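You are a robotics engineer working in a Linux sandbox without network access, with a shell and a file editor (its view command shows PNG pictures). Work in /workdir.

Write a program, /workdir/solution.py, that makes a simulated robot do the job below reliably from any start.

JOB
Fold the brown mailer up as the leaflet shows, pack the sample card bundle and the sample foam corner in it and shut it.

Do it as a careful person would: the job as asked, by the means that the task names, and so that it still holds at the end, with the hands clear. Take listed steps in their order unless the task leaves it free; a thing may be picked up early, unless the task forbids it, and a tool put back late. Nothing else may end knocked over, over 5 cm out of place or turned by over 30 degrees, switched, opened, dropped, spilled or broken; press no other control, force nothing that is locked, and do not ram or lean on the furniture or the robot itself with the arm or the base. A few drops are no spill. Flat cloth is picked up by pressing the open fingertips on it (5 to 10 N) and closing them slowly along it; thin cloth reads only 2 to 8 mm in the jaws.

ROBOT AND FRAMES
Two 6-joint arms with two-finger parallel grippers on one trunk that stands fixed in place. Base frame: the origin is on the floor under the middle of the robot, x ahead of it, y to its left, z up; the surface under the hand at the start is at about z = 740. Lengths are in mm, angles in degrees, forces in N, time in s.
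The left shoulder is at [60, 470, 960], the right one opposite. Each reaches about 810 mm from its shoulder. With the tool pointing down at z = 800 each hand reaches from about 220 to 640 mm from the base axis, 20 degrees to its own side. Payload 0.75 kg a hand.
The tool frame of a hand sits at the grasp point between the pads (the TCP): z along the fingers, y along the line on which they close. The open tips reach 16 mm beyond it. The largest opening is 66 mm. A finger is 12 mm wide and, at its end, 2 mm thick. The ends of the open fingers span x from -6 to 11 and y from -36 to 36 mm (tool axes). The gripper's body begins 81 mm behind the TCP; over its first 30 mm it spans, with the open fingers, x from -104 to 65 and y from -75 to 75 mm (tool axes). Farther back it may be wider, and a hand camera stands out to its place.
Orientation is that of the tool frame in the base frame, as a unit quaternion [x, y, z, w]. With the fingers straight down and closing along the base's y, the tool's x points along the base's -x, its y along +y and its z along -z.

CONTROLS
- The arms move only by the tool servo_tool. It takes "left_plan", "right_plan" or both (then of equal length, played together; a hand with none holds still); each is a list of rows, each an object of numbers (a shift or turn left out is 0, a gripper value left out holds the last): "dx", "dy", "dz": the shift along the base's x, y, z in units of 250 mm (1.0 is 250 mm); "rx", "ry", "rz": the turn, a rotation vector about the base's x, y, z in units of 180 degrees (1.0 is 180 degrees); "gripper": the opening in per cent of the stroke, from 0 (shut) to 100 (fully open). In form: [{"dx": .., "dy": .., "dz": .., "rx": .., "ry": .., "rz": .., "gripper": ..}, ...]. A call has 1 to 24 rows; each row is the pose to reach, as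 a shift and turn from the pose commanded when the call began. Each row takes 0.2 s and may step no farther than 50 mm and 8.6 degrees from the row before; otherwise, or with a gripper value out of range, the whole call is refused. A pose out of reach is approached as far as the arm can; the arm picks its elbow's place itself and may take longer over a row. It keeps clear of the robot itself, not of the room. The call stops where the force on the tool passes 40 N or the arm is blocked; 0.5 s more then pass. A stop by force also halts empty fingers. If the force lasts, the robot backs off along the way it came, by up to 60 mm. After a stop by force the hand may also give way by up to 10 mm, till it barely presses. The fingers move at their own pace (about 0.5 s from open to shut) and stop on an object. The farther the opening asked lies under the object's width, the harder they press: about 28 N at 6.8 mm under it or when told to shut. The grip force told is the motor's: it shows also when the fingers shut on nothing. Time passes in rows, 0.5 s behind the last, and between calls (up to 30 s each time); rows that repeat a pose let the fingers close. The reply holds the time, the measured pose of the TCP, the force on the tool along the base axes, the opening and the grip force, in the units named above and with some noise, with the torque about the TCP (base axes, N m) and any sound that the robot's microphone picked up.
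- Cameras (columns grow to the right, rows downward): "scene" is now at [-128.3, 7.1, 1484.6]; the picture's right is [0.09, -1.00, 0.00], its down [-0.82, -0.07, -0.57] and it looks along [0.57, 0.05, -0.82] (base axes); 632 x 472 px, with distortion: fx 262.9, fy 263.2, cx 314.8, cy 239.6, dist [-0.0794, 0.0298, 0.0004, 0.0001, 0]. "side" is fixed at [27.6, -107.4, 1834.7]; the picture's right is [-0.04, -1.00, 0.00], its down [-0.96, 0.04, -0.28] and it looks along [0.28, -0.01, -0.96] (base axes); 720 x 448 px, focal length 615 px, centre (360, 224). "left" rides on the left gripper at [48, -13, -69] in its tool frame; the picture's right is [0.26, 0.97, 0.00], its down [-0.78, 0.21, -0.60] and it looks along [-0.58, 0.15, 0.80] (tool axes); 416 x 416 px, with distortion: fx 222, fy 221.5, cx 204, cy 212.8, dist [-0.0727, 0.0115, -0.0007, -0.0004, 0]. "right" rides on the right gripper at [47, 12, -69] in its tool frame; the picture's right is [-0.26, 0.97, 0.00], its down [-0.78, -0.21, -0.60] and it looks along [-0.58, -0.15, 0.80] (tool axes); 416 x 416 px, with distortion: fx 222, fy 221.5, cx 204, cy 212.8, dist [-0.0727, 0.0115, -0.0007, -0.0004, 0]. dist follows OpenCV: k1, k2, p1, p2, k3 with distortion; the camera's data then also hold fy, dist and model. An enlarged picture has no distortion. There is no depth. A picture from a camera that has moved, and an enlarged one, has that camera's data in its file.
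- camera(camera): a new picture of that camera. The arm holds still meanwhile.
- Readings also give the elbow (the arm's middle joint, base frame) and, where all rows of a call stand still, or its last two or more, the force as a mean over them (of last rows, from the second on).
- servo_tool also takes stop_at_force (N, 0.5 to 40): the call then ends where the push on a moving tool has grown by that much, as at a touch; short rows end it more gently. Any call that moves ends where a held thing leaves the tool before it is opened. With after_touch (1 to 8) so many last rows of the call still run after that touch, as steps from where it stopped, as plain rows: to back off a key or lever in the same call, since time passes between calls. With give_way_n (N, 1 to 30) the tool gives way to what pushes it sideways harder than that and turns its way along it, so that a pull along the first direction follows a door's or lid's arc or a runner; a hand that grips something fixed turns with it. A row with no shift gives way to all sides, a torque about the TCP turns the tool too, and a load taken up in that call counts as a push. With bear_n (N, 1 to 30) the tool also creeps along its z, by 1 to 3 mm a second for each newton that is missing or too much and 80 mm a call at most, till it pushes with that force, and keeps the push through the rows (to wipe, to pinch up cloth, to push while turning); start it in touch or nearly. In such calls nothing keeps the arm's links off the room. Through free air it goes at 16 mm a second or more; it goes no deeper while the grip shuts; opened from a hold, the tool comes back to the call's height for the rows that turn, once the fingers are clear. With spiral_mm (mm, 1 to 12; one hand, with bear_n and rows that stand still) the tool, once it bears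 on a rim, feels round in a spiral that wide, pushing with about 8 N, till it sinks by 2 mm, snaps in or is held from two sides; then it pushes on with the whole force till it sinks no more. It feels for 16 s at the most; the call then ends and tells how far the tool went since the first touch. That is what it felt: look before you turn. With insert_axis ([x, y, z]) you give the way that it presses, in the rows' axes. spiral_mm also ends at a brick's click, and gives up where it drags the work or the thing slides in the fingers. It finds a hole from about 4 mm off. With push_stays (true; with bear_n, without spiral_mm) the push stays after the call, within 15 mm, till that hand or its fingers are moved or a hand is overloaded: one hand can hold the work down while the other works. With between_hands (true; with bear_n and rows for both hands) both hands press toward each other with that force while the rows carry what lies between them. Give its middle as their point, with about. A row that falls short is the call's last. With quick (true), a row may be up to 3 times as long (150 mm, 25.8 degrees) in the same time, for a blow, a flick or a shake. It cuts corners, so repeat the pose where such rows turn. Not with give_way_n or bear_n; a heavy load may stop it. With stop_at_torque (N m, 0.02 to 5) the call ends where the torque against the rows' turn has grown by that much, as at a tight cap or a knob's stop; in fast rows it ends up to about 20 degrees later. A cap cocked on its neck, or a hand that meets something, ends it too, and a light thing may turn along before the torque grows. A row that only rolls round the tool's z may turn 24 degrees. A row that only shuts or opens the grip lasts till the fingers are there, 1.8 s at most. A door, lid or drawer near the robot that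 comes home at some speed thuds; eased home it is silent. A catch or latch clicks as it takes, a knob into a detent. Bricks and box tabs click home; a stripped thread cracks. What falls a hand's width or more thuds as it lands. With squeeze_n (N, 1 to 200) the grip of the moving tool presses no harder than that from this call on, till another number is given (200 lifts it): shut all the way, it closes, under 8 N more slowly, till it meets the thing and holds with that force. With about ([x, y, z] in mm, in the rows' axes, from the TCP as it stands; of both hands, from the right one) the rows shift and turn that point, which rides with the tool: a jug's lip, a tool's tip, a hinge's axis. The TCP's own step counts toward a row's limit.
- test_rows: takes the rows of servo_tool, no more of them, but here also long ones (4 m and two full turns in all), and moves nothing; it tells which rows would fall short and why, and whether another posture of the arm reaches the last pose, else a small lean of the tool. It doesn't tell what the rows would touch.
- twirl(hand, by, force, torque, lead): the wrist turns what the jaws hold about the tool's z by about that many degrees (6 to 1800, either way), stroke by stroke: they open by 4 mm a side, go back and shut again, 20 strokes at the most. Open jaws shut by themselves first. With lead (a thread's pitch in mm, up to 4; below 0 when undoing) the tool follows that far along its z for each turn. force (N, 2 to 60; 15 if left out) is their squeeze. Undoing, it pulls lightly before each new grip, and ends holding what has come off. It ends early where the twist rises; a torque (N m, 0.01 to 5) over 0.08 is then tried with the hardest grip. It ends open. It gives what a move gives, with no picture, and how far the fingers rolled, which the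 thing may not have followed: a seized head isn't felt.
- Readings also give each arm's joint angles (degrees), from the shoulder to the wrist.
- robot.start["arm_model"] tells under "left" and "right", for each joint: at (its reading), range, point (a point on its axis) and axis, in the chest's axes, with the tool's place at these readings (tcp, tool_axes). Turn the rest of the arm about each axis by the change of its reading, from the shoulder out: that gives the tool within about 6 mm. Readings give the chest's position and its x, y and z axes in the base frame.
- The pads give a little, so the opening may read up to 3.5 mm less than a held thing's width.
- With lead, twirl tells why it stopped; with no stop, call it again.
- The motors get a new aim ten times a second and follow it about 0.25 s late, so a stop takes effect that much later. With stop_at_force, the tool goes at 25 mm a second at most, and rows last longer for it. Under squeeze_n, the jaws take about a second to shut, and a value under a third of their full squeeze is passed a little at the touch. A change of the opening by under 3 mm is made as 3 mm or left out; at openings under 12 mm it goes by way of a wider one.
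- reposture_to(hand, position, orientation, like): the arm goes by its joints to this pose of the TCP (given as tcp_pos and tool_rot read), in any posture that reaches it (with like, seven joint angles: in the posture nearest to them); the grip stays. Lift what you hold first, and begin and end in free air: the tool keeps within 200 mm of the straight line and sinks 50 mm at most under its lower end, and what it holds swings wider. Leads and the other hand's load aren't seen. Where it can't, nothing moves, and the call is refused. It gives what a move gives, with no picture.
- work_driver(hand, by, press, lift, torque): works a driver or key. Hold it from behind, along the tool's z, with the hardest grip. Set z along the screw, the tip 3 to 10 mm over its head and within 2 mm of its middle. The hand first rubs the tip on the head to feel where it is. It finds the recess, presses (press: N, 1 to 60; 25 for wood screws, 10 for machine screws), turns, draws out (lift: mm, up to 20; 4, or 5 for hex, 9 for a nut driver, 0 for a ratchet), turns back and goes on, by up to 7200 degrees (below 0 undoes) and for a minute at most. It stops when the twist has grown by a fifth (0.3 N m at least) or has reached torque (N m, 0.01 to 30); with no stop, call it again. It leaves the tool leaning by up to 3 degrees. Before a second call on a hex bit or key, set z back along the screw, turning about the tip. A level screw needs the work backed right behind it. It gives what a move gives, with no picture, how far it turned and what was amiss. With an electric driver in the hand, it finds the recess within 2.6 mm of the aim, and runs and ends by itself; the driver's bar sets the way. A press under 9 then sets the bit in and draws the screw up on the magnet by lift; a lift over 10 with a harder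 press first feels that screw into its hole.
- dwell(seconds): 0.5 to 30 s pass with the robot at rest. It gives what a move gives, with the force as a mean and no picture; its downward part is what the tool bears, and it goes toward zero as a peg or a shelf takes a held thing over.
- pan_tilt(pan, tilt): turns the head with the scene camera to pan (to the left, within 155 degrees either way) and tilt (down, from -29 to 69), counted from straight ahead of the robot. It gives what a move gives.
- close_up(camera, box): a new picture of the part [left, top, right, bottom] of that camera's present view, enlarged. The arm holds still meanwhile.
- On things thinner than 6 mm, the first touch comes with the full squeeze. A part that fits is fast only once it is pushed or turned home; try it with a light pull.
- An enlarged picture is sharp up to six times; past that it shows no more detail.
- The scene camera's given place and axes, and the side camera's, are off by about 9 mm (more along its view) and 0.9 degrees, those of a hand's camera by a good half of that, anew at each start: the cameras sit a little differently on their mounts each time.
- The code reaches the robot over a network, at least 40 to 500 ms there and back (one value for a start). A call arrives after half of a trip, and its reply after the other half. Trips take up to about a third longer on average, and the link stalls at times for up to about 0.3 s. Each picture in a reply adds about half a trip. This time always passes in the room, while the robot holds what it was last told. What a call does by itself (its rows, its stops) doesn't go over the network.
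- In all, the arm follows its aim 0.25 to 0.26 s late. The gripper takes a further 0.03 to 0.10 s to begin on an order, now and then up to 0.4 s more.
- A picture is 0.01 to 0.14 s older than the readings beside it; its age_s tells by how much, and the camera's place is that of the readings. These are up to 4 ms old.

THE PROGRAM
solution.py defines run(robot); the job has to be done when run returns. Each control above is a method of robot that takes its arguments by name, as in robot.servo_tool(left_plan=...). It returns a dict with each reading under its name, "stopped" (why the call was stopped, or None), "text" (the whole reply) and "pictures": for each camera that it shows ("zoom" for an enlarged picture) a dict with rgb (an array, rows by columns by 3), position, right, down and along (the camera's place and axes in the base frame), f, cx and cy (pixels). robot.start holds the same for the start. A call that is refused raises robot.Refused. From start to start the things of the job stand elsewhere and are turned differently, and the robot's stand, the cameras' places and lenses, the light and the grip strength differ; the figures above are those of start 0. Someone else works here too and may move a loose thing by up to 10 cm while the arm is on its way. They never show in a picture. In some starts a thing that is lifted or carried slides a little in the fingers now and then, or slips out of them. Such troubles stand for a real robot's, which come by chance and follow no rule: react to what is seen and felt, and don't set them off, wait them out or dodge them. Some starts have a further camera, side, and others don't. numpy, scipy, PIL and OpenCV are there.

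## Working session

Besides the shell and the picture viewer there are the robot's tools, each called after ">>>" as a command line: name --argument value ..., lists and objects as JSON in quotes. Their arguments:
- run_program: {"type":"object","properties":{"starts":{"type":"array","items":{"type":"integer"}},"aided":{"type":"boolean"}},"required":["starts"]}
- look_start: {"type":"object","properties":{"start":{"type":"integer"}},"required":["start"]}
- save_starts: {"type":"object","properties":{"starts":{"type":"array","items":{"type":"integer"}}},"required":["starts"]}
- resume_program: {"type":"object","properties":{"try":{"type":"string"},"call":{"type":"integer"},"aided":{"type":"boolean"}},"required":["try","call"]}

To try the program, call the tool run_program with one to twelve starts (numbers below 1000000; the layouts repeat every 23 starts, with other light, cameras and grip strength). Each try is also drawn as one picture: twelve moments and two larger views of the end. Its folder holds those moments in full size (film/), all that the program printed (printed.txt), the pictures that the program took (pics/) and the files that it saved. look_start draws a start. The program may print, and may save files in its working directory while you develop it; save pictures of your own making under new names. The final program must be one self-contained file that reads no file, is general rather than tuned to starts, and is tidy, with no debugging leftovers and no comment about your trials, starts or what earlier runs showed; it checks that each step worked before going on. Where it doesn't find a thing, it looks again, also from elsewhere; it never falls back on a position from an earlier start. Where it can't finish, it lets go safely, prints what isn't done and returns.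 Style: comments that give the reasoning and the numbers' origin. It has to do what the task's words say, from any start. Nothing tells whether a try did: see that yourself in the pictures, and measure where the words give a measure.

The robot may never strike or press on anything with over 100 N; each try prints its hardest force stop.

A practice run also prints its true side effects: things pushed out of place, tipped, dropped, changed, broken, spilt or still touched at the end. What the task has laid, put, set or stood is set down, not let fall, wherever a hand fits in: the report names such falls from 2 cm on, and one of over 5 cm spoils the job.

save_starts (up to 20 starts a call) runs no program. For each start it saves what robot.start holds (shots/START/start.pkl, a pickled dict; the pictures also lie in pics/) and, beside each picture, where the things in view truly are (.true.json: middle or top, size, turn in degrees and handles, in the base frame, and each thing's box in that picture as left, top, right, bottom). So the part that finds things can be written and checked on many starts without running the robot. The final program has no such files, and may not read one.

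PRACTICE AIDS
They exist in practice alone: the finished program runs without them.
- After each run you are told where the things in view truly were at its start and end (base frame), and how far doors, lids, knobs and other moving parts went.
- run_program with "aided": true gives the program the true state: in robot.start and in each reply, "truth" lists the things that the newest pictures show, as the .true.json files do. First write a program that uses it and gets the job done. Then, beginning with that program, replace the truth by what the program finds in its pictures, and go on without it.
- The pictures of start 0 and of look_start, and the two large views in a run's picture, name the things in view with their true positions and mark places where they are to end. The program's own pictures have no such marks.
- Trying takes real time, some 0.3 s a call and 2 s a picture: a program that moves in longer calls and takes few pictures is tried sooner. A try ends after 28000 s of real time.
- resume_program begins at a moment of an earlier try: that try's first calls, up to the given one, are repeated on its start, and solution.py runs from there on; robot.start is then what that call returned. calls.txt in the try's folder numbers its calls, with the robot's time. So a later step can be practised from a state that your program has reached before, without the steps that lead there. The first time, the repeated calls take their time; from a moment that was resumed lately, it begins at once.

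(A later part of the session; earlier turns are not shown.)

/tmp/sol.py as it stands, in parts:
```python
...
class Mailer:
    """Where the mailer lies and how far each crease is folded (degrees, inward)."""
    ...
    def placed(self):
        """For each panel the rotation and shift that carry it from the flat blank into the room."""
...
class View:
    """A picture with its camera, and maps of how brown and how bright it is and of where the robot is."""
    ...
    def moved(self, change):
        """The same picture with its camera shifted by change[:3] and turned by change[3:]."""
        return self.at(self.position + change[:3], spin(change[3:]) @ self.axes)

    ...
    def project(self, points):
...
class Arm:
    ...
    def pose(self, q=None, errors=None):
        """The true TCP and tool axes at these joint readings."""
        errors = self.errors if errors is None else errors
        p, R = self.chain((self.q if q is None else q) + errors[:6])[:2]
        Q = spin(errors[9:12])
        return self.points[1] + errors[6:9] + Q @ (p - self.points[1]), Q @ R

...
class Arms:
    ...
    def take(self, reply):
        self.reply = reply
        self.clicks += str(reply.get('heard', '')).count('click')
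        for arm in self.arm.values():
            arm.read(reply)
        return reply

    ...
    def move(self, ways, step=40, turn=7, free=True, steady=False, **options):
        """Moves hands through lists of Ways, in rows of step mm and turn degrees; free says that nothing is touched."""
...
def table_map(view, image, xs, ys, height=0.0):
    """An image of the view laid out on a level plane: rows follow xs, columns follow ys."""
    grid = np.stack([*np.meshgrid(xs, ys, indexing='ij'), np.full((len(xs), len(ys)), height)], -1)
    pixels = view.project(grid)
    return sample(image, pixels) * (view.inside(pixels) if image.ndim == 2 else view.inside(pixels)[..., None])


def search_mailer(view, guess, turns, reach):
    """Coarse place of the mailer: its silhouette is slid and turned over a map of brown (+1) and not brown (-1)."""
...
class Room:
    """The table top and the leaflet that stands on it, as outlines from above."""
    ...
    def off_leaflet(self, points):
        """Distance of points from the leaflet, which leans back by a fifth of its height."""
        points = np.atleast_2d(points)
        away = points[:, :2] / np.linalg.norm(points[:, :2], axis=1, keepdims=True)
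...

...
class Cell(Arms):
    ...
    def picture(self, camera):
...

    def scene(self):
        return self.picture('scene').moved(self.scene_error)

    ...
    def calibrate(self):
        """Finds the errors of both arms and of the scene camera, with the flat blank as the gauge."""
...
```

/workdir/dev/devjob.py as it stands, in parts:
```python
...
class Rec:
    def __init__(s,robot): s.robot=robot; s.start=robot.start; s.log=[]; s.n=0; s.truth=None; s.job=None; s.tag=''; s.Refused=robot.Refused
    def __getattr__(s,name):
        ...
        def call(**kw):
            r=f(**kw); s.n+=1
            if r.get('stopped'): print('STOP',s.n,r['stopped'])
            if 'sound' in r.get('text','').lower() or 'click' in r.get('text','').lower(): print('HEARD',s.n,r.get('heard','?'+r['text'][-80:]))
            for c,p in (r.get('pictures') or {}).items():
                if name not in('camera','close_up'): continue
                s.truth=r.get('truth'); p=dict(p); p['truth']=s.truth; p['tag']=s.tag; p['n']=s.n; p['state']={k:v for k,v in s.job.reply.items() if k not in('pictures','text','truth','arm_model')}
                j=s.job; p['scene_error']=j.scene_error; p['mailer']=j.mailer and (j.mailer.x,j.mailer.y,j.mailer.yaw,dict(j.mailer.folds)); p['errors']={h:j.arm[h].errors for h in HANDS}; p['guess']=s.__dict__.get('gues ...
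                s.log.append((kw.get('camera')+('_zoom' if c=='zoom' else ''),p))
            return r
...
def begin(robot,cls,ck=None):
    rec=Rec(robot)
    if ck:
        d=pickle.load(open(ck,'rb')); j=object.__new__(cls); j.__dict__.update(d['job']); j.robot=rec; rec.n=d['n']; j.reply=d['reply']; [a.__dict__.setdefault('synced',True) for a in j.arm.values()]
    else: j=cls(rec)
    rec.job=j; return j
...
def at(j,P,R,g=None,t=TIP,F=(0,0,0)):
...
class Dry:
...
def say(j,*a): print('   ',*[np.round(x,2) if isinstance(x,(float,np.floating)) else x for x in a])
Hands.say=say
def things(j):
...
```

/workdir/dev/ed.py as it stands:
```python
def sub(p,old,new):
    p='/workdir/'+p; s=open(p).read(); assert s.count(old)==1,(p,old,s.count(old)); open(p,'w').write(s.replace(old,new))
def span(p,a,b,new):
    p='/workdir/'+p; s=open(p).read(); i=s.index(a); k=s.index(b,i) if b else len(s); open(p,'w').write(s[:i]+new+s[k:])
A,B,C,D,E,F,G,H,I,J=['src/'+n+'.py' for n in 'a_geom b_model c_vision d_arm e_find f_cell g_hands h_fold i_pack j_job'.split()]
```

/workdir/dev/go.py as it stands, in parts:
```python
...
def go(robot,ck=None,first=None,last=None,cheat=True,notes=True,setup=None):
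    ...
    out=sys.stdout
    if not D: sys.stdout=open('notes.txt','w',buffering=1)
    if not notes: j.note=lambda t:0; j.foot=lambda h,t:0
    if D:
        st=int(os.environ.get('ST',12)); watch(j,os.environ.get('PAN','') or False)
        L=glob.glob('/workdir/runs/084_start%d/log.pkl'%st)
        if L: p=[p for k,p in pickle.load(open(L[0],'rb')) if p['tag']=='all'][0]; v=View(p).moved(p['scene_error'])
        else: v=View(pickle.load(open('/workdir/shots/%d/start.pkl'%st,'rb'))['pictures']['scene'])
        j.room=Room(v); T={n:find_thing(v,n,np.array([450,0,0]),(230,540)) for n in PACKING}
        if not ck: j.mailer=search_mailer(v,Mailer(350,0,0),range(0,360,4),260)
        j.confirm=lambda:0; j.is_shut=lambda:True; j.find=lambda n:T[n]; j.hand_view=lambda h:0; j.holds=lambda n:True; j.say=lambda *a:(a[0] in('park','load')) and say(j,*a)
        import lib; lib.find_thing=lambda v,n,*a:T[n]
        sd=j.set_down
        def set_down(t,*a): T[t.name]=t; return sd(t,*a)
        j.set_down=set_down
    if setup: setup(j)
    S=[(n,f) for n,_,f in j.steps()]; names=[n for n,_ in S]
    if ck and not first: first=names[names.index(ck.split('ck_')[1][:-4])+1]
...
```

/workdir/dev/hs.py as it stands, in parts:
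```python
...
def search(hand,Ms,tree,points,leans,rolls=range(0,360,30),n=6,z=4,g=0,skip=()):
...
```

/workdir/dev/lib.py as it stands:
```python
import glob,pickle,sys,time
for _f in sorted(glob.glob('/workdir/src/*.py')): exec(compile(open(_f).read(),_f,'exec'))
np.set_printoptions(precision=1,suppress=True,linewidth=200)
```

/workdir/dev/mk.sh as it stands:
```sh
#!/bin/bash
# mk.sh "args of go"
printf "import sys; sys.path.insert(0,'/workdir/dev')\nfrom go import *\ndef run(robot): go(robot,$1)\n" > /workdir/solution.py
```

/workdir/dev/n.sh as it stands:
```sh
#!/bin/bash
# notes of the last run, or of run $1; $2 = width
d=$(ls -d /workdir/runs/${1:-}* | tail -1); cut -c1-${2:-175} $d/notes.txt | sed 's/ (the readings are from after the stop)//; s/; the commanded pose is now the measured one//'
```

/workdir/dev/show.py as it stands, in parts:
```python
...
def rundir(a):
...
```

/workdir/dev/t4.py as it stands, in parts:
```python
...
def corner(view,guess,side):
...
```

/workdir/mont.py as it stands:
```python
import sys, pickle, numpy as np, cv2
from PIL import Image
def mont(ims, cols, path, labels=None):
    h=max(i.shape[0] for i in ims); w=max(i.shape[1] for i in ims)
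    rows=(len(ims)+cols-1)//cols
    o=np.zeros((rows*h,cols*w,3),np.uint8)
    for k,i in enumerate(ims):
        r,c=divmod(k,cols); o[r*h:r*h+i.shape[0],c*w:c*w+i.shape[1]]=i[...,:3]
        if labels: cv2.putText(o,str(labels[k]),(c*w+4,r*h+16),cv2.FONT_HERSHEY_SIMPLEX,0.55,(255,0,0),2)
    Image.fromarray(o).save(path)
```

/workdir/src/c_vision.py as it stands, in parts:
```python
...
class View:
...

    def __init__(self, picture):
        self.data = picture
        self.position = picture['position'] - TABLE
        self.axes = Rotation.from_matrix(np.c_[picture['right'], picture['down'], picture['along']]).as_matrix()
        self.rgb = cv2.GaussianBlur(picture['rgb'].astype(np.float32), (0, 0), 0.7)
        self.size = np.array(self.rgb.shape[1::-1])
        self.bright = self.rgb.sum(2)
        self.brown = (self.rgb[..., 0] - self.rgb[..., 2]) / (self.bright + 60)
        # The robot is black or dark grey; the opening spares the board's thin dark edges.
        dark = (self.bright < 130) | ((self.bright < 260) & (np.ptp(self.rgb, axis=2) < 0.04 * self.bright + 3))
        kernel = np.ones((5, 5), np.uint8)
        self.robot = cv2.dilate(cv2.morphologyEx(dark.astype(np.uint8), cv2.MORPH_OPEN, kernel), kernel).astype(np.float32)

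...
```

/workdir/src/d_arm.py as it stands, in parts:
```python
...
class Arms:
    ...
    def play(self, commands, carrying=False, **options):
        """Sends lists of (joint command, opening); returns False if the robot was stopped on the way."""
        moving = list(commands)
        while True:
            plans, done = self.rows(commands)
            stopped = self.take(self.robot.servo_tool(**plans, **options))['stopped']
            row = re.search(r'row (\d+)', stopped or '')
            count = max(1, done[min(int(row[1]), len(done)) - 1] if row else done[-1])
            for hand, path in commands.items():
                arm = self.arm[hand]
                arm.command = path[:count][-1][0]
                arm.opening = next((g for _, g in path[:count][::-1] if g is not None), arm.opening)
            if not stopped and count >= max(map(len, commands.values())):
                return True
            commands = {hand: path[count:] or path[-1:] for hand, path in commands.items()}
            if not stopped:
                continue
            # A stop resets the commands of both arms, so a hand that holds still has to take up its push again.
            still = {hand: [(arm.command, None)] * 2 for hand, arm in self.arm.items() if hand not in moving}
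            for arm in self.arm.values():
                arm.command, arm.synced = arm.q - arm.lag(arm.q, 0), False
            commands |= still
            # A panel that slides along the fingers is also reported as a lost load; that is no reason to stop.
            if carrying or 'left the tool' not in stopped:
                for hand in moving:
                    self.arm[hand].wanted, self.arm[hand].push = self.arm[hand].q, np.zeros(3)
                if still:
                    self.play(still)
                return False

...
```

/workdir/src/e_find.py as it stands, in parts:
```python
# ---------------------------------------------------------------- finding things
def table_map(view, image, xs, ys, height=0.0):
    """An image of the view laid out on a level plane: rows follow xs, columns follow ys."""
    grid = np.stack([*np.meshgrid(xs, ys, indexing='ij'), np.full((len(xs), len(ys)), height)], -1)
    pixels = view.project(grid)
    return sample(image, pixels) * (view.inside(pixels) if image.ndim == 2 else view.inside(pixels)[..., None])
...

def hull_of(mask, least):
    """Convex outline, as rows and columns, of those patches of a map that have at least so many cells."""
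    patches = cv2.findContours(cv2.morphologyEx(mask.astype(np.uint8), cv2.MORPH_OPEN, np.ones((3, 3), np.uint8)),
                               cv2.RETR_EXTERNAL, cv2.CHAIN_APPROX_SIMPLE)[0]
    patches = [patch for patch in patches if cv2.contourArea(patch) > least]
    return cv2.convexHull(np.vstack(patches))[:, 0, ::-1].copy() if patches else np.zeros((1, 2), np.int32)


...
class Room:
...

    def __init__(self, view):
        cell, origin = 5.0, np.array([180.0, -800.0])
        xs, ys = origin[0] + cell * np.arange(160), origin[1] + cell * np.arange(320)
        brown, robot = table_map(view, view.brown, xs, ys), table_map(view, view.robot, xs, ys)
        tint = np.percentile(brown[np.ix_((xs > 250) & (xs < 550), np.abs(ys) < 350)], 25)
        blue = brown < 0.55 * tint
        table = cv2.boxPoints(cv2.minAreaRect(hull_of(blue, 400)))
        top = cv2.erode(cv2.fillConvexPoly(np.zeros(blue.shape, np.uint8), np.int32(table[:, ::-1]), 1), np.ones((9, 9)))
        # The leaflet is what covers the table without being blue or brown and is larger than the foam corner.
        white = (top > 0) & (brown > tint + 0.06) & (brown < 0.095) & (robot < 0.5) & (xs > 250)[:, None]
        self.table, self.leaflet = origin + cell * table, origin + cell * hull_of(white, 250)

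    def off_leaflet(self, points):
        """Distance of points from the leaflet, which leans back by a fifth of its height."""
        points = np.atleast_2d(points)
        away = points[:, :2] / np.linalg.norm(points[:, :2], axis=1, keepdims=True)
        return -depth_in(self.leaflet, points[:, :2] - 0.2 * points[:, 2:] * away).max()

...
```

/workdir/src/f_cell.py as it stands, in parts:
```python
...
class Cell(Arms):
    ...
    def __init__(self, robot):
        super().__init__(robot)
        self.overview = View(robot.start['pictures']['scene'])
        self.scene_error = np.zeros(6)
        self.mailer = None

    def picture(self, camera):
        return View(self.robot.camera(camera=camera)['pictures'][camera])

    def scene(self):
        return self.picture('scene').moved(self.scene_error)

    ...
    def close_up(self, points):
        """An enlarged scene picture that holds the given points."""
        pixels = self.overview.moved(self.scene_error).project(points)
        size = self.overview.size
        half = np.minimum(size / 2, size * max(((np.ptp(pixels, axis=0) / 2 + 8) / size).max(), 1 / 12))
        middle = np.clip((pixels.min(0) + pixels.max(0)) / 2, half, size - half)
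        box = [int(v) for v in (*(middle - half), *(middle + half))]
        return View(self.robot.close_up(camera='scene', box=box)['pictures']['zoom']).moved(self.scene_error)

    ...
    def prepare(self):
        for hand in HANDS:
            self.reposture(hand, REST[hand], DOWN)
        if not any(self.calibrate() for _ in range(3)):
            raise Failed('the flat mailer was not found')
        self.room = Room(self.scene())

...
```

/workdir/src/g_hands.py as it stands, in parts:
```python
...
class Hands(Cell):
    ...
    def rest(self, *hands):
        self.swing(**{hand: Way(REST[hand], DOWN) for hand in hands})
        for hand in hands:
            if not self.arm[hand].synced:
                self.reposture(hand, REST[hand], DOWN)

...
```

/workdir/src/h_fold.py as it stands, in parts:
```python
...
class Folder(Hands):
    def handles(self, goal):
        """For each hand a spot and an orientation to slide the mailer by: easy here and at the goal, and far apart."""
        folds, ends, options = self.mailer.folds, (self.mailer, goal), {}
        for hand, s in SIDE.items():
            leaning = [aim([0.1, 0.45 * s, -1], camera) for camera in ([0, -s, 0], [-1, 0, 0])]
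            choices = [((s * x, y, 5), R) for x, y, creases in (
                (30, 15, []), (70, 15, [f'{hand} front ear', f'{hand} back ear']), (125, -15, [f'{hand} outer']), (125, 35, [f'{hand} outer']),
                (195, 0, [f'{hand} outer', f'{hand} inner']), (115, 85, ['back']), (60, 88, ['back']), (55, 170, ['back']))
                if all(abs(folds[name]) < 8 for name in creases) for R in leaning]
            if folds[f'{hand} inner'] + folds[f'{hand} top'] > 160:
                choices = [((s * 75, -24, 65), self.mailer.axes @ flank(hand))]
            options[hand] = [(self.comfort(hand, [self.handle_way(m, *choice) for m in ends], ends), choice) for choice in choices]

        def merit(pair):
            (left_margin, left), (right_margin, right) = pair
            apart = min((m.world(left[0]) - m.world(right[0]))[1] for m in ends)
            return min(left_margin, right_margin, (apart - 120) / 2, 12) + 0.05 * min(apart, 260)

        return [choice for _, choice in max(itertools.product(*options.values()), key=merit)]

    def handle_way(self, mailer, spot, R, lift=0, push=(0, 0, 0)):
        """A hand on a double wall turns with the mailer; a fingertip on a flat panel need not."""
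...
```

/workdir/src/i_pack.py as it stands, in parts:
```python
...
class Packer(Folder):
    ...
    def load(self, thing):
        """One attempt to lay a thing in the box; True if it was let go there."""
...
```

```bash
cd /workdir/dev; python3 - <<'X'
from ed import *
sub(C,"    def __init__(self, picture):","    def __init__(self, picture, gains=(1, 1, 1)):")
sub(C,"picture['rgb'].astype(np.float32), (0, 0), 0.7)","picture['rgb'] * np.float32(gains), (0, 0), 0.7)")
sub(E,"def hull_of(mask, least):",'''def white_balance(view):
    """Gains for red, green and blue that take out a camera's colour cast, judged by the blue table top."""
    tint = np.percentile(table_map(view, view.brown, np.arange(250, 550, 5), np.arange(-350, 350, 5)), 25)
    change = (TABLE_TINT - tint) / 0.57              # red and blue make up 0.57 of brown's denominator
    return 1 + change, 1, 1 - change


def hull_of(mask, least):''')
sub(E,"# ---------------------------------------------------------------- finding things\n","# ---------------------------------------------------------------- finding things\nTABLE_TINT = -0.082                  # how brown the table is; the board is 0.14 and grey is 0\n\n\n")
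span(E,"    def __init__(self, view):\n        cell, origin","    def off_leaflet",'''    def __init__(self, view, blank):
        cell, origin = 5.0, np.array([180.0, -800.0])
        xs, ys = origin[0] + cell * np.arange(160), origin[1] + cell * np.arange(320)
        brown, robot = table_map(view, view.brown, xs, ys), table_map(view, view.robot, xs, ys)
        blue = brown < 0.55 * TABLE_TINT
        table = cv2.boxPoints(cv2.minAreaRect(hull_of(blue, 400)))
        bare = cv2.fillConvexPoly(np.zeros(blue.shape, np.uint8), np.int32(table[:, ::-1]), 1)
        for name, (R, t) in blank.placed().items():
            corners = ((PANELS[name]['outline'] @ R[:, :2].T + t)[:, :2] - origin) / cell
            cv2.fillPoly(bare, [np.int32(corners[:, ::-1].round())], 0)
        # The leaflet is what covers the table without being blue or brown and is larger than the foam corner.
        white = (cv2.erode(bare, np.ones((9, 9))) > 0) & (np.abs(brown - 0.035) < 0.06) & (robot < 0.5) & (xs > 250)[:, None]
        self.table, self.leaflet = origin + cell * table, origin + cell * hull_of(white, 250)

''')
sub(F,"        self.scene_error = np.zeros(6)\n","        self.scene_error, self.gains = np.zeros(6), (1, 1, 1)\n")
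sub(F,'''    def picture(self, camera):
        return View(self.robot.camera(camera=camera)['pictures'][camera])
''','''    def picture(self, camera, gains=(1, 1, 1)):
        return View(self.robot.camera(camera=camera)['pictures'][camera], gains)
''')
sub(F,"self.picture('scene').moved","self.picture('scene', self.gains).moved")
sub(F,"['pictures']['zoom']).moved","['pictures']['zoom'], self.gains).moved")
sub(F,"        if not any(self.calibrate()","        self.gains = white_balance(self.scene())\n        if not any(self.calibrate()")
sub(F,"Room(self.scene())","Room(self.scene(), self.mailer)")
sub('dev/devjob.py',"p['scene_error']=j.scene_error;","p['scene_error']=j.scene_error; p['gains']=j.gains;")
sub('dev/devjob.py',"j=object.__new__(cls); j.__dict__.update(d['job']);","j=object.__new__(cls); j.gains=(1,1,1); j.__dict__.update(d['job']);")
sub('dev/go.py',"        j.room=Room(v); T=","        v=View(v.data,white_balance(v)).at(v.position,v.axes); m0=search_mailer(v,Mailer(350,0,0),range(0,360,4),260)\n        j.room=Room(v,m0); T=")
sub('dev/go.py',"j.mailer=search_mailer(v,Mailer(350,0,0),range(0,360,4),260)","j.mailer=m0")
# short rows
span(D,"            stopped = self.take(self.robot.servo_tool(**plans","            # A stop resets",'''            reply = self.take(self.robot.servo_tool(**plans, **options))
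            stopped, short = reply['stopped'], re.search(r'(left|right) hand out of reach.*', reply['text'])
            row = re.search(r'row (\\d+)', stopped or (short[0] if short else ''))
            count = max(1, done[min(int(row[1]), len(done)) - 1] if row else done[-1])
            for hand, path in commands.items():
                arm = self.arm[hand]
                arm.command = path[:count][-1][0]
                arm.opening = next((g for _, g in path[:count][::-1] if g is not None), arm.opening)
            if short and not stopped:
                # The robot ends a call at a row that it cannot reach, and its command is then a little off ours.
                self.say('SHORT', short[0][50:])
                for hand in moving:
                    arm = self.arm[hand]
                    arm.wanted, arm.synced = arm.q, arm.synced and hand != short[1]
                return False
            if not stopped and count >= max(map(len, commands.values())):
                return True
            commands = {hand: path[count:] or path[-1:] for hand, path in commands.items()}
            if not stopped:
                continue
''')
sub('dev/devjob.py',"Hands.say=say","Arms.say=say")
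sub(G,'''            if not self.arm[hand].synced:
''','''            if not self.arm[hand].synced or np.linalg.norm(self.arm[hand].pose()[0] - REST[hand]) > 8:
''')
sub(H,'''            return min(left_margin, right_margin, (apart - 120) / 2, 12) + 0.05 * min(apart, 260)''','''            margins = np.array([left_margin, right_margin, (apart - 120) / 2])
            return (np.minimum(margins, 10) + 2 * np.minimum(margins, 0)).sum() + 0.04 * min(apart, 260)''')
sub(H,"[self.handle_way(m, *choice) for m in ends], ends)","[self.handle_way(m, *choice, -10) for m in ends], ends)")
X
cd ..; cat > dev/t46.py <<'E'
from devjob import *
sys.path.insert(0,'/workdir')
from mont import *
ims=[];tags=[]
for st in range(23):
    L=glob.glob('/workdir/runs/084_start%d/log.pkl'%st)
    if L: p=[p for k,p in pickle.load(open(L[0],'rb')) if p['tag']=='all'][0]; e=p['scene_error']
    else: p=pickle.load(open('/workdir/shots/%d/start.pkl'%st,'rb'))['pictures']['scene']; e=np.zeros(6)
    v=View(p).moved(e); v=View(p,white_balance(v)).moved(e); m=search_mailer(v,Mailer(350,0,0),range(0,360,4),260); r=Room(v,m); im=np.uint8(v.rgb.clip(0,255)).copy()
    for o,col in ((r.table,(255,0,0)),(r.leaflet,(0,255,0))): cv2.polylines(im,[np.int32(v.project(np.c_[o,0*o[:,0]]))],True,col,2)
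    ims.append(cv2.resize(im[60:360],None,fx=0.55,fy=0.55,interpolation=cv2.INTER_AREA)); tags.append(str(st))
mont(ims,4,'/workdir/v/a.png',tags)
E
python3 dev/t46.py
```

```text
(no output)
```

View /workdir/v/a.png

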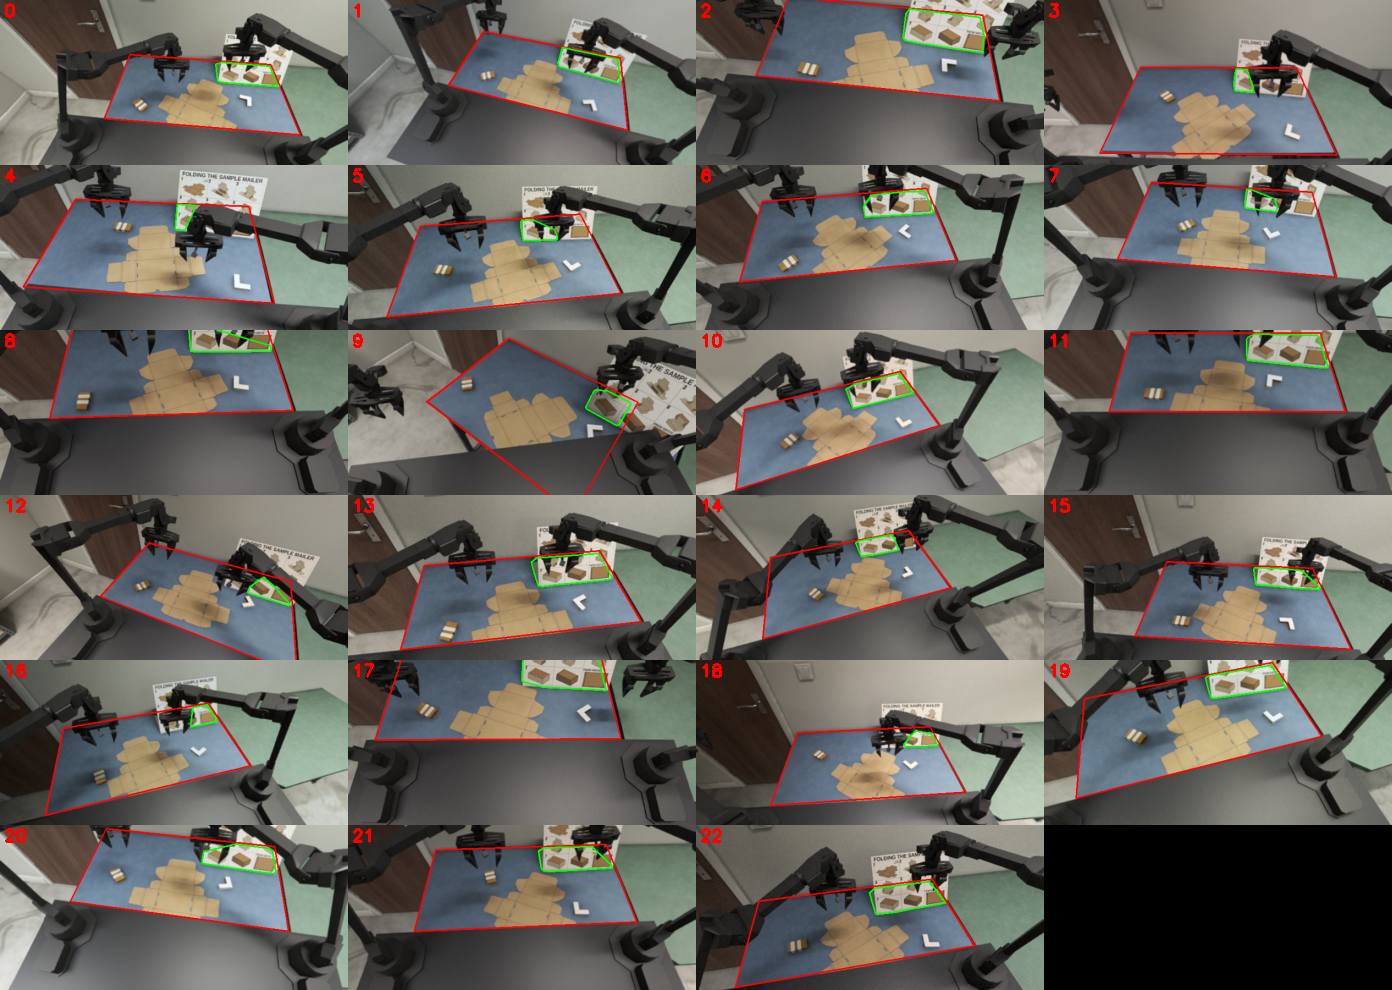

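```bash
cd /workdir; cat > dev/t48.py <<'E'
from go import *
import io,contextlib
os.makedirs('/tmp/dry',exist_ok=True); os.chdir('/tmp/dry')
import go as G
G.watch=lambda *a:0
last=sys.argv[2] if len(sys.argv)>2 else 'front'
for st in eval(sys.argv[1]):
    os.environ['ST']=str(st); b=io.StringIO()
    def setup(j):
        play=j.play; worst={}; j.worst=worst
        def wrapped(commands,**o):
            fn=[f.name for f in traceback.extract_stack() if '/src/' in f.filename and f.name not in('move','touch','go','press','swing','shift','settle','follow','land','rest','<lambda>')][-1]
            for h,p in commands.items():
                a=j.arm[h]
                for q,g in p[::2]+p[-1:]:
                    P,R=a.pose(q); P=P+j._push.get(h,0*P)*[0,0,1.4]; c=P+HAND_CORNERS@R.T
                    for k,v in (('deck',(c-[185,0,93])[:,::2].max(1).min()),('leaf',j.room.off_leaflet(c))):
                        if v<4: worst[fn+' '+h[0]+' '+k]=min(worst.get(fn+' '+h[0]+' '+k,99),round(v))
            return play(commands,**o)
        j.play=wrapped; move=j.move; j._push={}
        def wm(ways,**o):
            j._push={h:w[-1].push for h,w in ways.items()}; return move(ways,**o)
        j.move=wm
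    with contextlib.redirect_stdout(b): j=go(Dry(),last=last,setup=setup)
    print(st,j.worst,' | '.join(l.strip() for l in b.getvalue().split('\n') if 'FAIL' in l or 'Error' in l)[:200],flush=True)
E
time (python3 dev/t48.py "range(0,12)" shut > /tmp/a.txt & python3 dev/t48.py "range(12,23)" shut > /tmp/b.txt; wait); cat /tmp/a.txt /tmp/b.txt
```

```text
0 {} 
1 {} 
2 {} 
3 {} 
4 {} 
5 {} 
6 {} 
7 {} 
8 {} 
9 {'fold_back_ear r leaf': -14, 'raise_side r leaf': -2, 'pinch_wing r leaf': -25, 'release_wing r leaf': 2} 
10 {} 
11 {} 
12 {} 
13 {} 
14 {} 
15 {} 
16 {} 
17 {} 
18 {} 
19 {} 
20 {} 
21 {} 
22 {} 
real	2m6.664s
user	3m56.732s
sys	0m0.553s
```

```bash
cd /workdir; dev/mk.sh "cheat=False"
```

```text
(no output)
```

>>> run_program --starts '[5]' --aided true

```text
start 5: the program ran to its end; ended at 1008 s after 550 calls; force stops 5, the hardest at 46 N; side effects: sample box left inner is still touched; sample cards is still touched; picture: runs/106_start5/film.png
truly, at the start (base frame, mm): brown mailer middle [347.0, -48.0, 741.0], turned -77.0 degrees; sample card bundle middle [448.0, 329.0, 748.0], turned -13.0 degrees; brown mailer inside top [351.0, -47.0, 743.0], turned -77.0 degrees; sample foam corner middle [416.0, -348.0, 748.0], turned -65.0 degrees; brown mailer right wall top middle [382.0, -204.0, 741.0], turned to 0.0 degrees (shut 90.0, open 0.0); brown mailer right outer wall middle [375.0, -170.0, 741.0], turned to -0.0 degrees (shut 90.0, open 0.0); brown mailer right inner wall middle [390.0, -237.0, 741.0], turned to 0.0 degrees (shut 90.0, open 0.0); brown mailer right back ear middle [457.0, -141.0, 741.0], turned to 0.0 degrees (shut 90.0, open 0.0); brown mailer right front ear middle [288.0, -179.0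, 741.0], turned to -0.0 degrees (shut 90.0, open 0.0); brown mailer left wall top middle [313.0, 108.0, 741.0], turned to 0.0 degrees (shut 90.0, open 0.0); brown mailer right lid wing middle [541.0, -112.0, 741.0], turned to 0.0 degrees (shut 90.0, open 0.0); brown mailer left inner wall middle [305.0, 142.0, 741.0], turned to 0.0 degrees (shut 90.0, open 0.0); brown mailer back wall middle [433.0, -29.0, 741.0], turned to -0.0 degrees (shut 90.0, open 0.0); brown mailer left outer wall middle [320.0, 74.0, 741.0], turned to -0.0 degrees (shut 90.0, open 0.0); brown mailer left back ear middle [407.0, 83.0, 741.0], turned to 0.0 degrees (shut 90.0, open 0.0); brown mailer front wall middle [262.0, -67.0, 741.0], turned to 0.0 degrees (shut 90.0, open 0.0)
truly, at the end (base frame, mm): brown mailer middle [318.0, -41.0, 741.0], turned -89.0 degrees; sample card bundle middle [354.0, -7.0, 816.0], turned -97.0 degrees; brown mailer inside top [322.0, -41.0, 743.0], turned -89.0 degrees; sample foam corner middle [416.0, -348.0, 748.0], turned -65.0 degrees; brown mailer left inner wall middle [317.0, -1.0, 797.0], turned to 57.4 degrees (shut 90.0, open 0.0); brown mailer left wall top middle [316.0, 31.0, 804.0], turned to 33.2 degrees (shut 90.0, open 0.0); brown mailer left back ear middle [373.0, 32.0, 777.0], turned to 134.2 degrees (shut 90.0, open 0.0); brown mailer left outer wall middle [316.0, 43.0, 772.0], turned to 106.5 degrees (shut 90.0, open 0.0); brown mailer back wall middle [391.0, -40.0, 769.0], turned to 59.4 degrees (shut 90.0, open 0.0); brown mailer lid middle [432.0, -39.0, 844.0], turned to 2.7 degrees (shut 90.0, open 0.0); brown mailer left front ear middle [260.0, 27.0, 775.0], turned to 144.1 degrees (shut 90.0, open 0.0); brown mailer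 left lid wing middle [425.0, 66.0, 847.0], turned to 15.1 degrees (shut 90.0, open 0.0); brown mailer front wall middle [248.0, -43.0, 770.0], turned to 65.0 degrees (shut 90.0, open 0.0); brown mailer right back ear middle [371.0, -134.0, 780.0], turned to 79.7 degrees (shut 90.0, open 0.0); brown mailer right front ear middle [274.0, -134.0, 779.0], turned to 85.9 degrees (shut 90.0, open 0.0); brown mailer tuck flap middle [471.0, -38.0, 917.0], turned to 0.0 degrees (shut 90.0, open 0.0)
truly, parts that move: brown mailer right wall top turns from 90 (shut) to 0 (open) degrees: 0 at the start, -3.6 to 10.9 on the way, 0.6 at the end; brown mailer right outer wall turns from 90 (shut) to 0 (open) degrees: -0 at the start, -0 to 93.1 on the way, 24 at the end; brown mailer right inner wall turns from 90 (shut) to 0 (open) degrees: 0 at the start, 0 to 108.9 on the way, 59.7 at the end; brown mailer right back ear turns from 90 (shut) to 0 (open) degrees: 0 at the start, -3.7 to 154.8 on the way, 79.7 at the end; brown mailer right front ear turns from 90 (shut) to 0 (open) degrees: -0 at the start, -75.5 to 172 on the way, 85.9 at the end; brown mailer left wall top turns from 90 (shut) to 0 (open) degrees: 0 at the start, -1 to 35.6 on the way, 33.2 at the end; brown mailer right lid wing turns from 90 (shut) to 0 (open) degrees: 0 at the start, -0.2 to 0 on the way, -0.2 at the end; brown mailer left inner wall turns from 90 (shut) to 0 (open) degrees: 0 at the start, 0 to 105.7 on the way, 57.4 at the end
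Traceback (most recent call last):
  File "/workdir/dev/go.py", line 28, in go
    f(); check(j,n)
    ~^^
  File "/workdir/src/j_job.py", line 165, in pack_both
    self.make_room(self.pack('card bundle'))
                   ~~~~~~~~~^^^^^^^^^^^^^^^
  File "/workdir/src/i_pack.py", line 217, in pack
    if not self.load(thing):
           ~~~~~~~~~^^^^^^^
  File "/workdir/src/i_pack.py", line 155, in load
    if self.set_down(goal, grip, LEAN, width + 8):
       ~~~~~~~~~~~~~^^^^^^^^^^^^^^^^^^^^^^^^^^^^^
  File "/workdir/src/i_pack.py", line 89, in set_down
    self.carry(thing.name, [self.grip_way(thing, grip, lean, 2, push=-2 * UP)], 9)
    ~~~~~~~~~~^^^^^^^^^^^^^^^^^^^^^^^^^^^^^^^^^^^^^^^^^^^^^^^^^^^^^^^^^^^^^^^^^^^^
  File "/workdir/src/i_pack.py", line 81, in carry
    if arrived or not self.holds(name) or 'left the tool' not in self.reply['stopped']:
                                          ^^^^^^^^^^^^^^^^^^^^^^^^^^^^^^^^^^^^^^^^^^^^
TypeError: argument of type 'NoneType' is not iterable
```

```bash
cd /workdir; dev/n.sh "" 170
```

```text
CK cal 50
    park card bundle 10 [410. 440.   0.] 0.28
    pick card bundle [ 1. 10.  0.] 0.5 0.67
    gripped 49.5 [-357.9  180.5    3. ]
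    down 49.5 [-463.   166.2    4.8]
#75 look 350 -48 -77 (+3 +0 +0 t0)  
CK space 75
    drag (-115, 85, 5) (195, 0, 5)
#88 look 347 94 -65 (+1 -0 +1 t0)  
    drag (-115, 85, 5) (195, 0, 5)
#99 look 344 102 -65 (+1 +0 +1 t0)  
    landed [0.5 2.8 0.4] -2.01 [0.6, -0.81, -0.06] [ 1.1 -2.9 28. ]
    landed [ 1.7 -1.2  0.2] -1.68 [0.45, -0.71, -0.16] [ 2.5 -4.6 24.1]
    bitten 63.7 10.6 [ 3.4 -4.9 22.5]
    tilted 59.4 12.4 [ 0.9 -0.1 18.2]
#118 look 340 105 -66 (+1 -0 +1 t0) front=19/21 
    landed [-0.1  1.6 -0.2] -1.5 [0.6, -0.77, -0.01] [ 2.  -2.5 28.5]
    bitten 59.1 11.2 [ 2.9 -1.9 27.4]
    tilted 48.5 5.0 [ 2.2  0.  17.6]
#134 look 341 105 -66 (+1 -0 +1 t0) front=39/41 
    landed [-3.2 -1.  -0.5] -2.1 [-0.77, -0.48, -0.02] [-1.8  0.6 27.5]
    landed [ 2.  -2.  -0.8] -1.8 [-0.9, -0.58, -0.02] [-1.4  0.6 28.6]
    landed [-0.3 -1.7 -0.4] -1.82 [-0.71, -0.47, -0.06] [ 0.5  0.  23.7]
    bitten 58.1 11.1 [ 2.2 -3.6 22.6]
    tilted 50.2 12.9 [-3.8  2.4 19.8]
#157 look 340 105 -66 (+0 +1 +1 t0) lw=20/20 
  under l[-103,188,16] w40 F[-11,-3,12] r[75,-40,4] w0 F[-2,4,23] |  [340,104,-67,0] 
  hooked l[-87,122,115] w40 F[-3,3,-3] r[75,-41,4] w0 F[-1,4,22] | back=46 lw=39 lid=8 [341,104,-68,0] 
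  in l[-65,231,25] w0 F[-1,-2,0] r[75,-41,4] w0 F[-2,2,24] | back=16 [341,104,-68,0] 
  70 l[-50,90,74] w0 F[0,4,2] r[76,-43,4] w0 F[3,-2,28] | back=47 lid=47 [333,102,-64,0] 
  over l[-2,27,39] w0 F[1,9,6] r[76,-44,4] w0 F[3,-3,26] | back=124 lid=-10 [330,103,-63,0]  c[-274, 190, 8] yaw36 t0 f[445, -111, 8] yaw1 t0
#187 look 330 102 -62 (+1 +0 +0 t0) back=51/56 
CK back 187
    drag (-30, 15, 5) (195, 0, 5)
#197 look 396 13 -83 (+2 +0 +1 t0)  
    drag (-125, -15, 5) (195, 0, 5)
#207 look 394 6 -87 (+2 +1 +1 t0)  
    landed [-1.  -1.7 -0.5] -1.38 [-0.82, -0.02, -0.01] [ 0.  -0.1 24.9]
    bitten 64.4 13.8 [ 0.8 -0.8 22.7]
    tilted 60.4 11.8 [-2.4  1.9 21. ]
#221 look 393 6 -87 (+2 +1 +1 t0) li=21/21 
    landed [ 1.2 -0.4 -1. ] -2.35 [0.75, 0.04, 0.11] [-0.9  0.9 26.6]
    bitten 64.0 10.8 [-1.2  1.2 24.1]
    tilted 60.7 12.0 [-2.1 -0.4 18.4]
#235 look 394 6 -87 (+3 +1 +1 t0) ri=17/19 
  shut 1 l[-50,-63,4] w12 F[-7,-5,16] r[76,23,7] w0 F[-1,2,25] | front=75 [391,6,-88,0] 
  130 l[-34,-29,35] w0 F[0,-5,3] r[76,23,7] w0 F[-1,2,24] | front=134 [391,6,-88,0] 
  152 l[-35,-17,19] w0 F[2,-10,24] r[76,23,7] w0 F[-1,2,26] | front=161 lfe=-76 rfe=-76 [391,6,-88,0] 
#260 look 393 5 -87 (+2 +0 +1 t0) front=86/nan 
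CK front 260
  60 l[-95,-17,9] w34 F[-3,-3,0] r[64,7,7] w0 F[-3,3,26] | lfe=62 rfe=-37 [391,5,-88,0] 
  140 l[-45,-29,8] w34 F[-3,-1,0] r[64,7,7] w0 F[-3,4,26] | front=81 lfe=141 rfe=-37 [391,5,-88,0] 
  174 l[-35,-47,11] w34 F[2,6,-1] r[64,7,7] w0 F[-1,3,27] | front=81 lfe=172 rfe=-37 [391,5,-88,0] 
#279 look 392 5 -87 (+2 +1 +1 t0) lfe=94/92 
  60 l[-76,31,6] w0 F[-1,1,29] r[96,-16,10] w35 F[2,-2,1] | rfe=60 [390,3,-88,0] 
  140 l[-76,32,6] w0 F[-1,0,29] r[45,-29,10] w35 F[4,-2,1] | front=78 rfe=141 [390,3,-88,0] 
  174 l[-76,32,6] w0 F[-2,0,29] r[34,-48,12] w34 F[-2,5,0] | front=68 rfe=172 [390,3,-88,0] 
#298 look 391 5 -87 (+2 +1 +1 t0) rfe=94/92 
    drag (-125, -15, 5) (125, -15, 5)
#308 look 346 7 -92 (+3 +0 +1 t0)  
  50 l[-75,31,7] w0 F[1,1,28] r[123,44,33] w0 F[0,2,-1] | back=52 rbe=53 [343,7,-93,0] 
  125 l[-75,31,7] w0 F[0,1,28] r[69,47,37] w0 F[2,-2,1] | rbe=132 [343,7,-93,0] 
  150 l[-75,31,7] w0 F[0,0,28] r[56,55,29] w0 F[2,-1,1] | rbe=155 [343,7,-93,0] 
#329 look 345 8 -92 (+2 +1 +1 t0) rbe=81/80 
  50 l[-122,44,33] w0 F[-2,1,0] r[20,1,4] w0 F[-4,3,23] | back=50 front=67 lbe=53 [343,7,-93,0] 
  125 l[-69,46,37] w0 F[-2,-2,1] r[20,1,4] w0 F[-5,3,23] | front=67 lbe=130 [343,7,-93,0] 
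  150 l[-55,55,28] w0 F[-2,-1,2] r[20,1,4] w0 F[-5,3,24] | front=67 lbe=156 [342,7,-93,0] 
#351 look 344 6 -92 (+2 +0 +1 t0) lbe=82/81 
CK ears 351
    drag (-125, 35, 5) (125, -15, 5)
#361 look 390 11 -92 (+2 +1 +1 t0)  
  under l[-11,1,5] w0 F[1,2,28] r[159,2,17] w40 F[1,-2,1] | front=68 ri=29 [388,10,-93,0] 
  raised l[-11,1,5] w0 F[2,1,29] r[134,4,40] w47 F[2,0,-2] | front=68 ri=25 ro=25 [388,10,-93,0] 
  raised l[-12,0,5] w0 F[2,1,30] r[114,3,54] w60 F[2,0,-1] | front=68 ri=25 ro=40 [388,10,-93,0] 
  raised l[-12,0,5] w0 F[0,1,28] r[88,3,72] w66 F[2,0,-4] | front=68 ri=25 ro=71 [388,10,-93,0] 
#383 look 388 12 -92 (+2 +1 +1 t0) ro=35/32 
#384 look 388 12 -92 (+2 +1 +1 t0) back=45/nan 
  gripped l[-92,50,38] w2 F[1,0,2] | flap=0 front=68 lbe=90 [387,13,-92,0] 
  clamped l[-92,21,23] w3 F[-2,-2,16] | back=85 flap=0 front=68 lbe=90 lw=15 lid=-2 [381,13,-91,0] 
  roll 60 l[-94,23,20] w2 F[-2,0,12] r[77,12,62] w45 F[2,-2,7] | back=89 lbe=90 lw=12 rbe=89 rfe=105 ri=100 ro=82 rt=8 [384,16,-92,0] 
  roll 89 l[-95,23,20] w2 F[-2,1,12] r[72,13,63] w36 F[-7,4,16] | back=89 lbe=90 lw=12 rbe=90 rfe=122 ri=107 ro=90 [384,16,-92,0] 
  over l[82,-37,84] w0 F[-2,0,1] r[74,12,63] w33 F[-5,2,18] | back=86 flap=0 front=71 rbe=94 rfe=121 ri=108 ro=91 [384,15,-92,0]  c[-419, 2, 8] yaw62 t0 f[359, 40, 8] yaw
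  eased l[78,-30,76] w0.0 F[-4,-3,35] r[75,13,64] w30.4 F[-6,3,17] g10 | 91.7 -0.4 106.0 foot u28.8 z52.0 b60 f72 [384,15,-92,0]
  pressed 29 l[79,-31,76] w0.0 F[-4,-3,38] r[75,13,63] w30.4 F[-6,4,19] g9 | 91.7 0.2 105.4 foot u28.8 z51.9 b60 f72 [384,15,-92,0]
STOP 422 stopped in row 2 (left hand): the force on the tool passed its limit at 41 N
STOP 423 stopped in row 4 (left hand): the force on the tool passed its limit at 40 N
  eased 5 l[76,-26,78] w0.0 F[0,0,2] r[74,14,65] w25.7 F[0,-1,3] g3 | 92.7 3.9 101.4 foot u27.3 z51.1 b59 f73 [384,16,-92,0]
  eased 3 l[76,-26,78] w0.0 F[-1,-1,0] r[75,16,65] w25.1 F[-6,3,24] g4 | 93.1 4.4 101.1 foot u27.0 z50.4 b59 f73 [384,16,-92,0]
  opened l[76,-26,78] w0.0 F[-1,0,0] r[76,15,66] w24.4 F[-3,-1,7] g9 | 92.7 2.3 103.0 foot u27.5 z51.1 b58 f73 [384,15,-92,0]
#440 look 402 15 -84 (+18 -1 +8 t0) ro=87/53 rw=3/-0 ~ ri=17/64 rbe=90/80
#448 look 400 15 -85 (+16 -1 +7 t0)  ~ ri=90/64 rt=90/1 ro=90/50 rbe=90/80
CK right 448
    confirm 16.0
  under l[-158,1,19] w40 F[-2,-1,1] r[46,1,4] w0 F[-2,1,31] | back=56 front=73 li=30 lo=4 rbe=80 ri=107 ro=27 rt=6 [385,16,-91,0] 
  raised l[-133,3,41] w47 F[-3,0,-2] r[46,1,4] w0 F[-2,1,30] | back=56 front=73 li=25 lo=28 rbe=80 ri=107 ro=27 rt=6 [385,16,-91,0] 
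  raised l[-113,2,54] w60 F[-3,-1,-2] r[46,1,4] w0 F[-2,1,30] | back=56 front=73 li=25 lo=42 rbe=80 ri=107 ro=27 rt=6 [385,16,-91,0] 
  raised l[-87,1,71] w66 F[-1,1,-3] r[46,1,4] w0 F[-2,1,30] | back=56 front=73 li=25 lo=74 rbe=80 ri=107 ro=27 rt=6 [385,16,-91,0] 
  roll 60 l[-78,12,63] w44 F[-4,-4,11] r[46,1,4] w0 F[-2,2,29] | back=56 front=70 lbe=111 lfe=138 li=69 lo=102 lt=20 rbe=80 ri=107 ro=27 rt=6 [385,16,-91,0] 
  roll 89 l[-71,13,66] w23 F[4,1,23] r[46,1,4] w0 F[-1,0,29] | back=56 front=68 lbe=109 lfe=128 li=83 lo=101 lt=10 rbe=80 ri=107 ro=27 rt=6 [385,16,-91,0] 
  over l[-74,12,66] w21 F[2,-1,25] r[-78,-36,82] w0 F[2,-2,2] | back=59 flap=0 front=67 lbe=108 lfe=122 li=96 lo=99 lt=4 lw=15 lid=2 rbe=80 rfe=86 [385,16,-91,0]  c[-413,
  eased l[-74,13,66] w20.8 F[1,1,24] r[-82,-41,76] w0.0 F[-3,-3,39] g10 | 98.9 5.8 95.2 foot u20.3 z48.2 b59 f60 [385,16,-91,0]
STOP 492 stopped in row 1 (right hand): the force on the tool passed its limit at 46 N
  eased 5 l[-75,14,67] w21.1 F[-2,-1,2] r[-83,-44,75] w0.0 F[0,-3,37] g5 | 98.8 9.6 90.6 foot u19.7 z49.0 b59 f60 [385,16,-91,0]
  eased 3 l[-75,13,66] w21.4 F[2,0,27] r[-83,-43,76] w0.0 F[0,-3,39] g4 | 98.7 11.8 88.8 foot u19.6 z48.7 b58 f60 [385,16,-91,0]
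STOP 497 stopped in row 2 (right hand): the force on the tool passed its limit at 40 N
  opened l[-75,14,67] w21.4 F[0,1,1] r[-83,-43,76] w0.0 F[-2,-3,36] g3 | 98.6 12.2 87.9 foot u19.5 z49.3 b58 f60 [386,16,-91,0]
#512 look 448 10 -92 (+63 -4 -1 t0) lo=104/57 lw=13/15 ~ li=90/57 lt=90/8 ri=90/64 rt=90/1 ro=90/41 rbe=90/80
#520 look 438 11 -92 (+54 -3 -1 t0)  ~ li=90/58 lt=90/8 ri=90/64 rt=90/1 lo=90/57 ro=90/41 rbe=90/80
CK left 520
    drag (-75, -24, 65) (75, -24, 65)
#532 look 355 6 -94 (+41 -5 -1 t0)  ~ li=90/60 ri=90/60 lt=90/7 rt=90/1 lo=90/19 lbe=90/69 ro=90/24 rbe=90/80
#533 look 355 15 -94 (+41 +4 -1 t0)  ~ li=90/60 ri=90/60 lt=90/7 rt=90/1 lo=90/19 lbe=90/69 ro=90/24 rbe=90/80
    load card bundle 6.88
    pick card bundle [-2. -1.  0.] 0.0 0.86
    gripped 49.2 [-419.4   17.1    2.6]
#546 look 353 6 -93 (+39 -5 -0 t0)  ~ li=90/60 lt=90/7 lo=90/19 lbe=90/69 ri=90/60 back=93/52 front=90/70 lid=-25/3 rt=90/1
  over l[-28,0,80] w49 F[-3,-2,1] | back=49 front=70 li=85 lo=77 lt=12 lid=3 rbe=80 rfe=86 [318,-41,-89,0]  c[-26, -2, 86] yaw-1 t0 f[350, 83, 8] yaw28 t0
STOP 549 stopped in row 9 (left hand): the force on the tool passed its limit at 40 N
```

```bash
cd /workdir; cat > dev/ls.py <<'E'
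import sys; sys.path.insert(0,'/workdir/dev')
from show import *
L=pickle.load(open(rundir(sys.argv[1])+'/log.pkl','rb')); a,b=int(sys.argv[2]),int(sys.argv[3])
print(*['%d:%s@%d'%(i,p['tag'] or k,p['n']) for i,(k,p) in enumerate(L) if a<=p['n']<=b],sep=' | ')
E
python3 dev/ls.py 106 380 450; cat dev/crop.py
```

```text
84:look:right outer@383 | 85:look:back@384 | 86:gripped@389 | 87:clamped@391 | 88:roll 60@402 | 89:roll 89@404 | 90:over@415 | 91:eased@419 | 92:pressed 29@421 | 93:eased 5@425 | 94:eased 3@427 | 95:opened@429 | 96:look:right outer,right wing@438 | 97:look:right outer,right wing@439 | 98:look:right outer,right wing@440 | 99:scene_zoom@444 | 100:look:@448
import sys,pickle,numpy as np,cv2
sys.path.insert(0,'/workdir/dev'); sys.path.insert(0,'/workdir')
from lib import *
from mont import *
from show import rundir
# crop.py run cols "[i,..]" X,Y,Z half_mm
d=rundir(sys.argv[1]); L=pickle.load(open(d+'/log.pkl','rb')); cols=int(sys.argv[2]); idx=[i for i in eval(sys.argv[3]) if -len(L)<=i<len(L)]; P=np.array(eval(sys.argv[4]),float); half=float(sys.argv[5]); S=int(sys.argv[6]) if len(sys.argv)>6 else 360
ims=[]
for i in idx:
    p=L[i][1]; v=View(p).moved(p['scene_error']) if L[i][0].startswith('scene') else View(p); M=Mailer(*p['mailer']); c=v.project(M.world(P)); k=p['f']/np.linalg.norm(v.position-M.world(P))*half
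    A=np.array([[S/2/k,0,S/2-c[0]*S/2/k],[0,S/2/k,S/2-c[1]*S/2/k]]); ims.append(cv2.warpAffine(p['rgb'],A,(S,S),flags=cv2.INTER_CUBIC))
mont(ims,cols,'/workdir/v/a.png',[f"{i} {L[i][1].get('tag','')}" for i in idx]); print(len(L))
```

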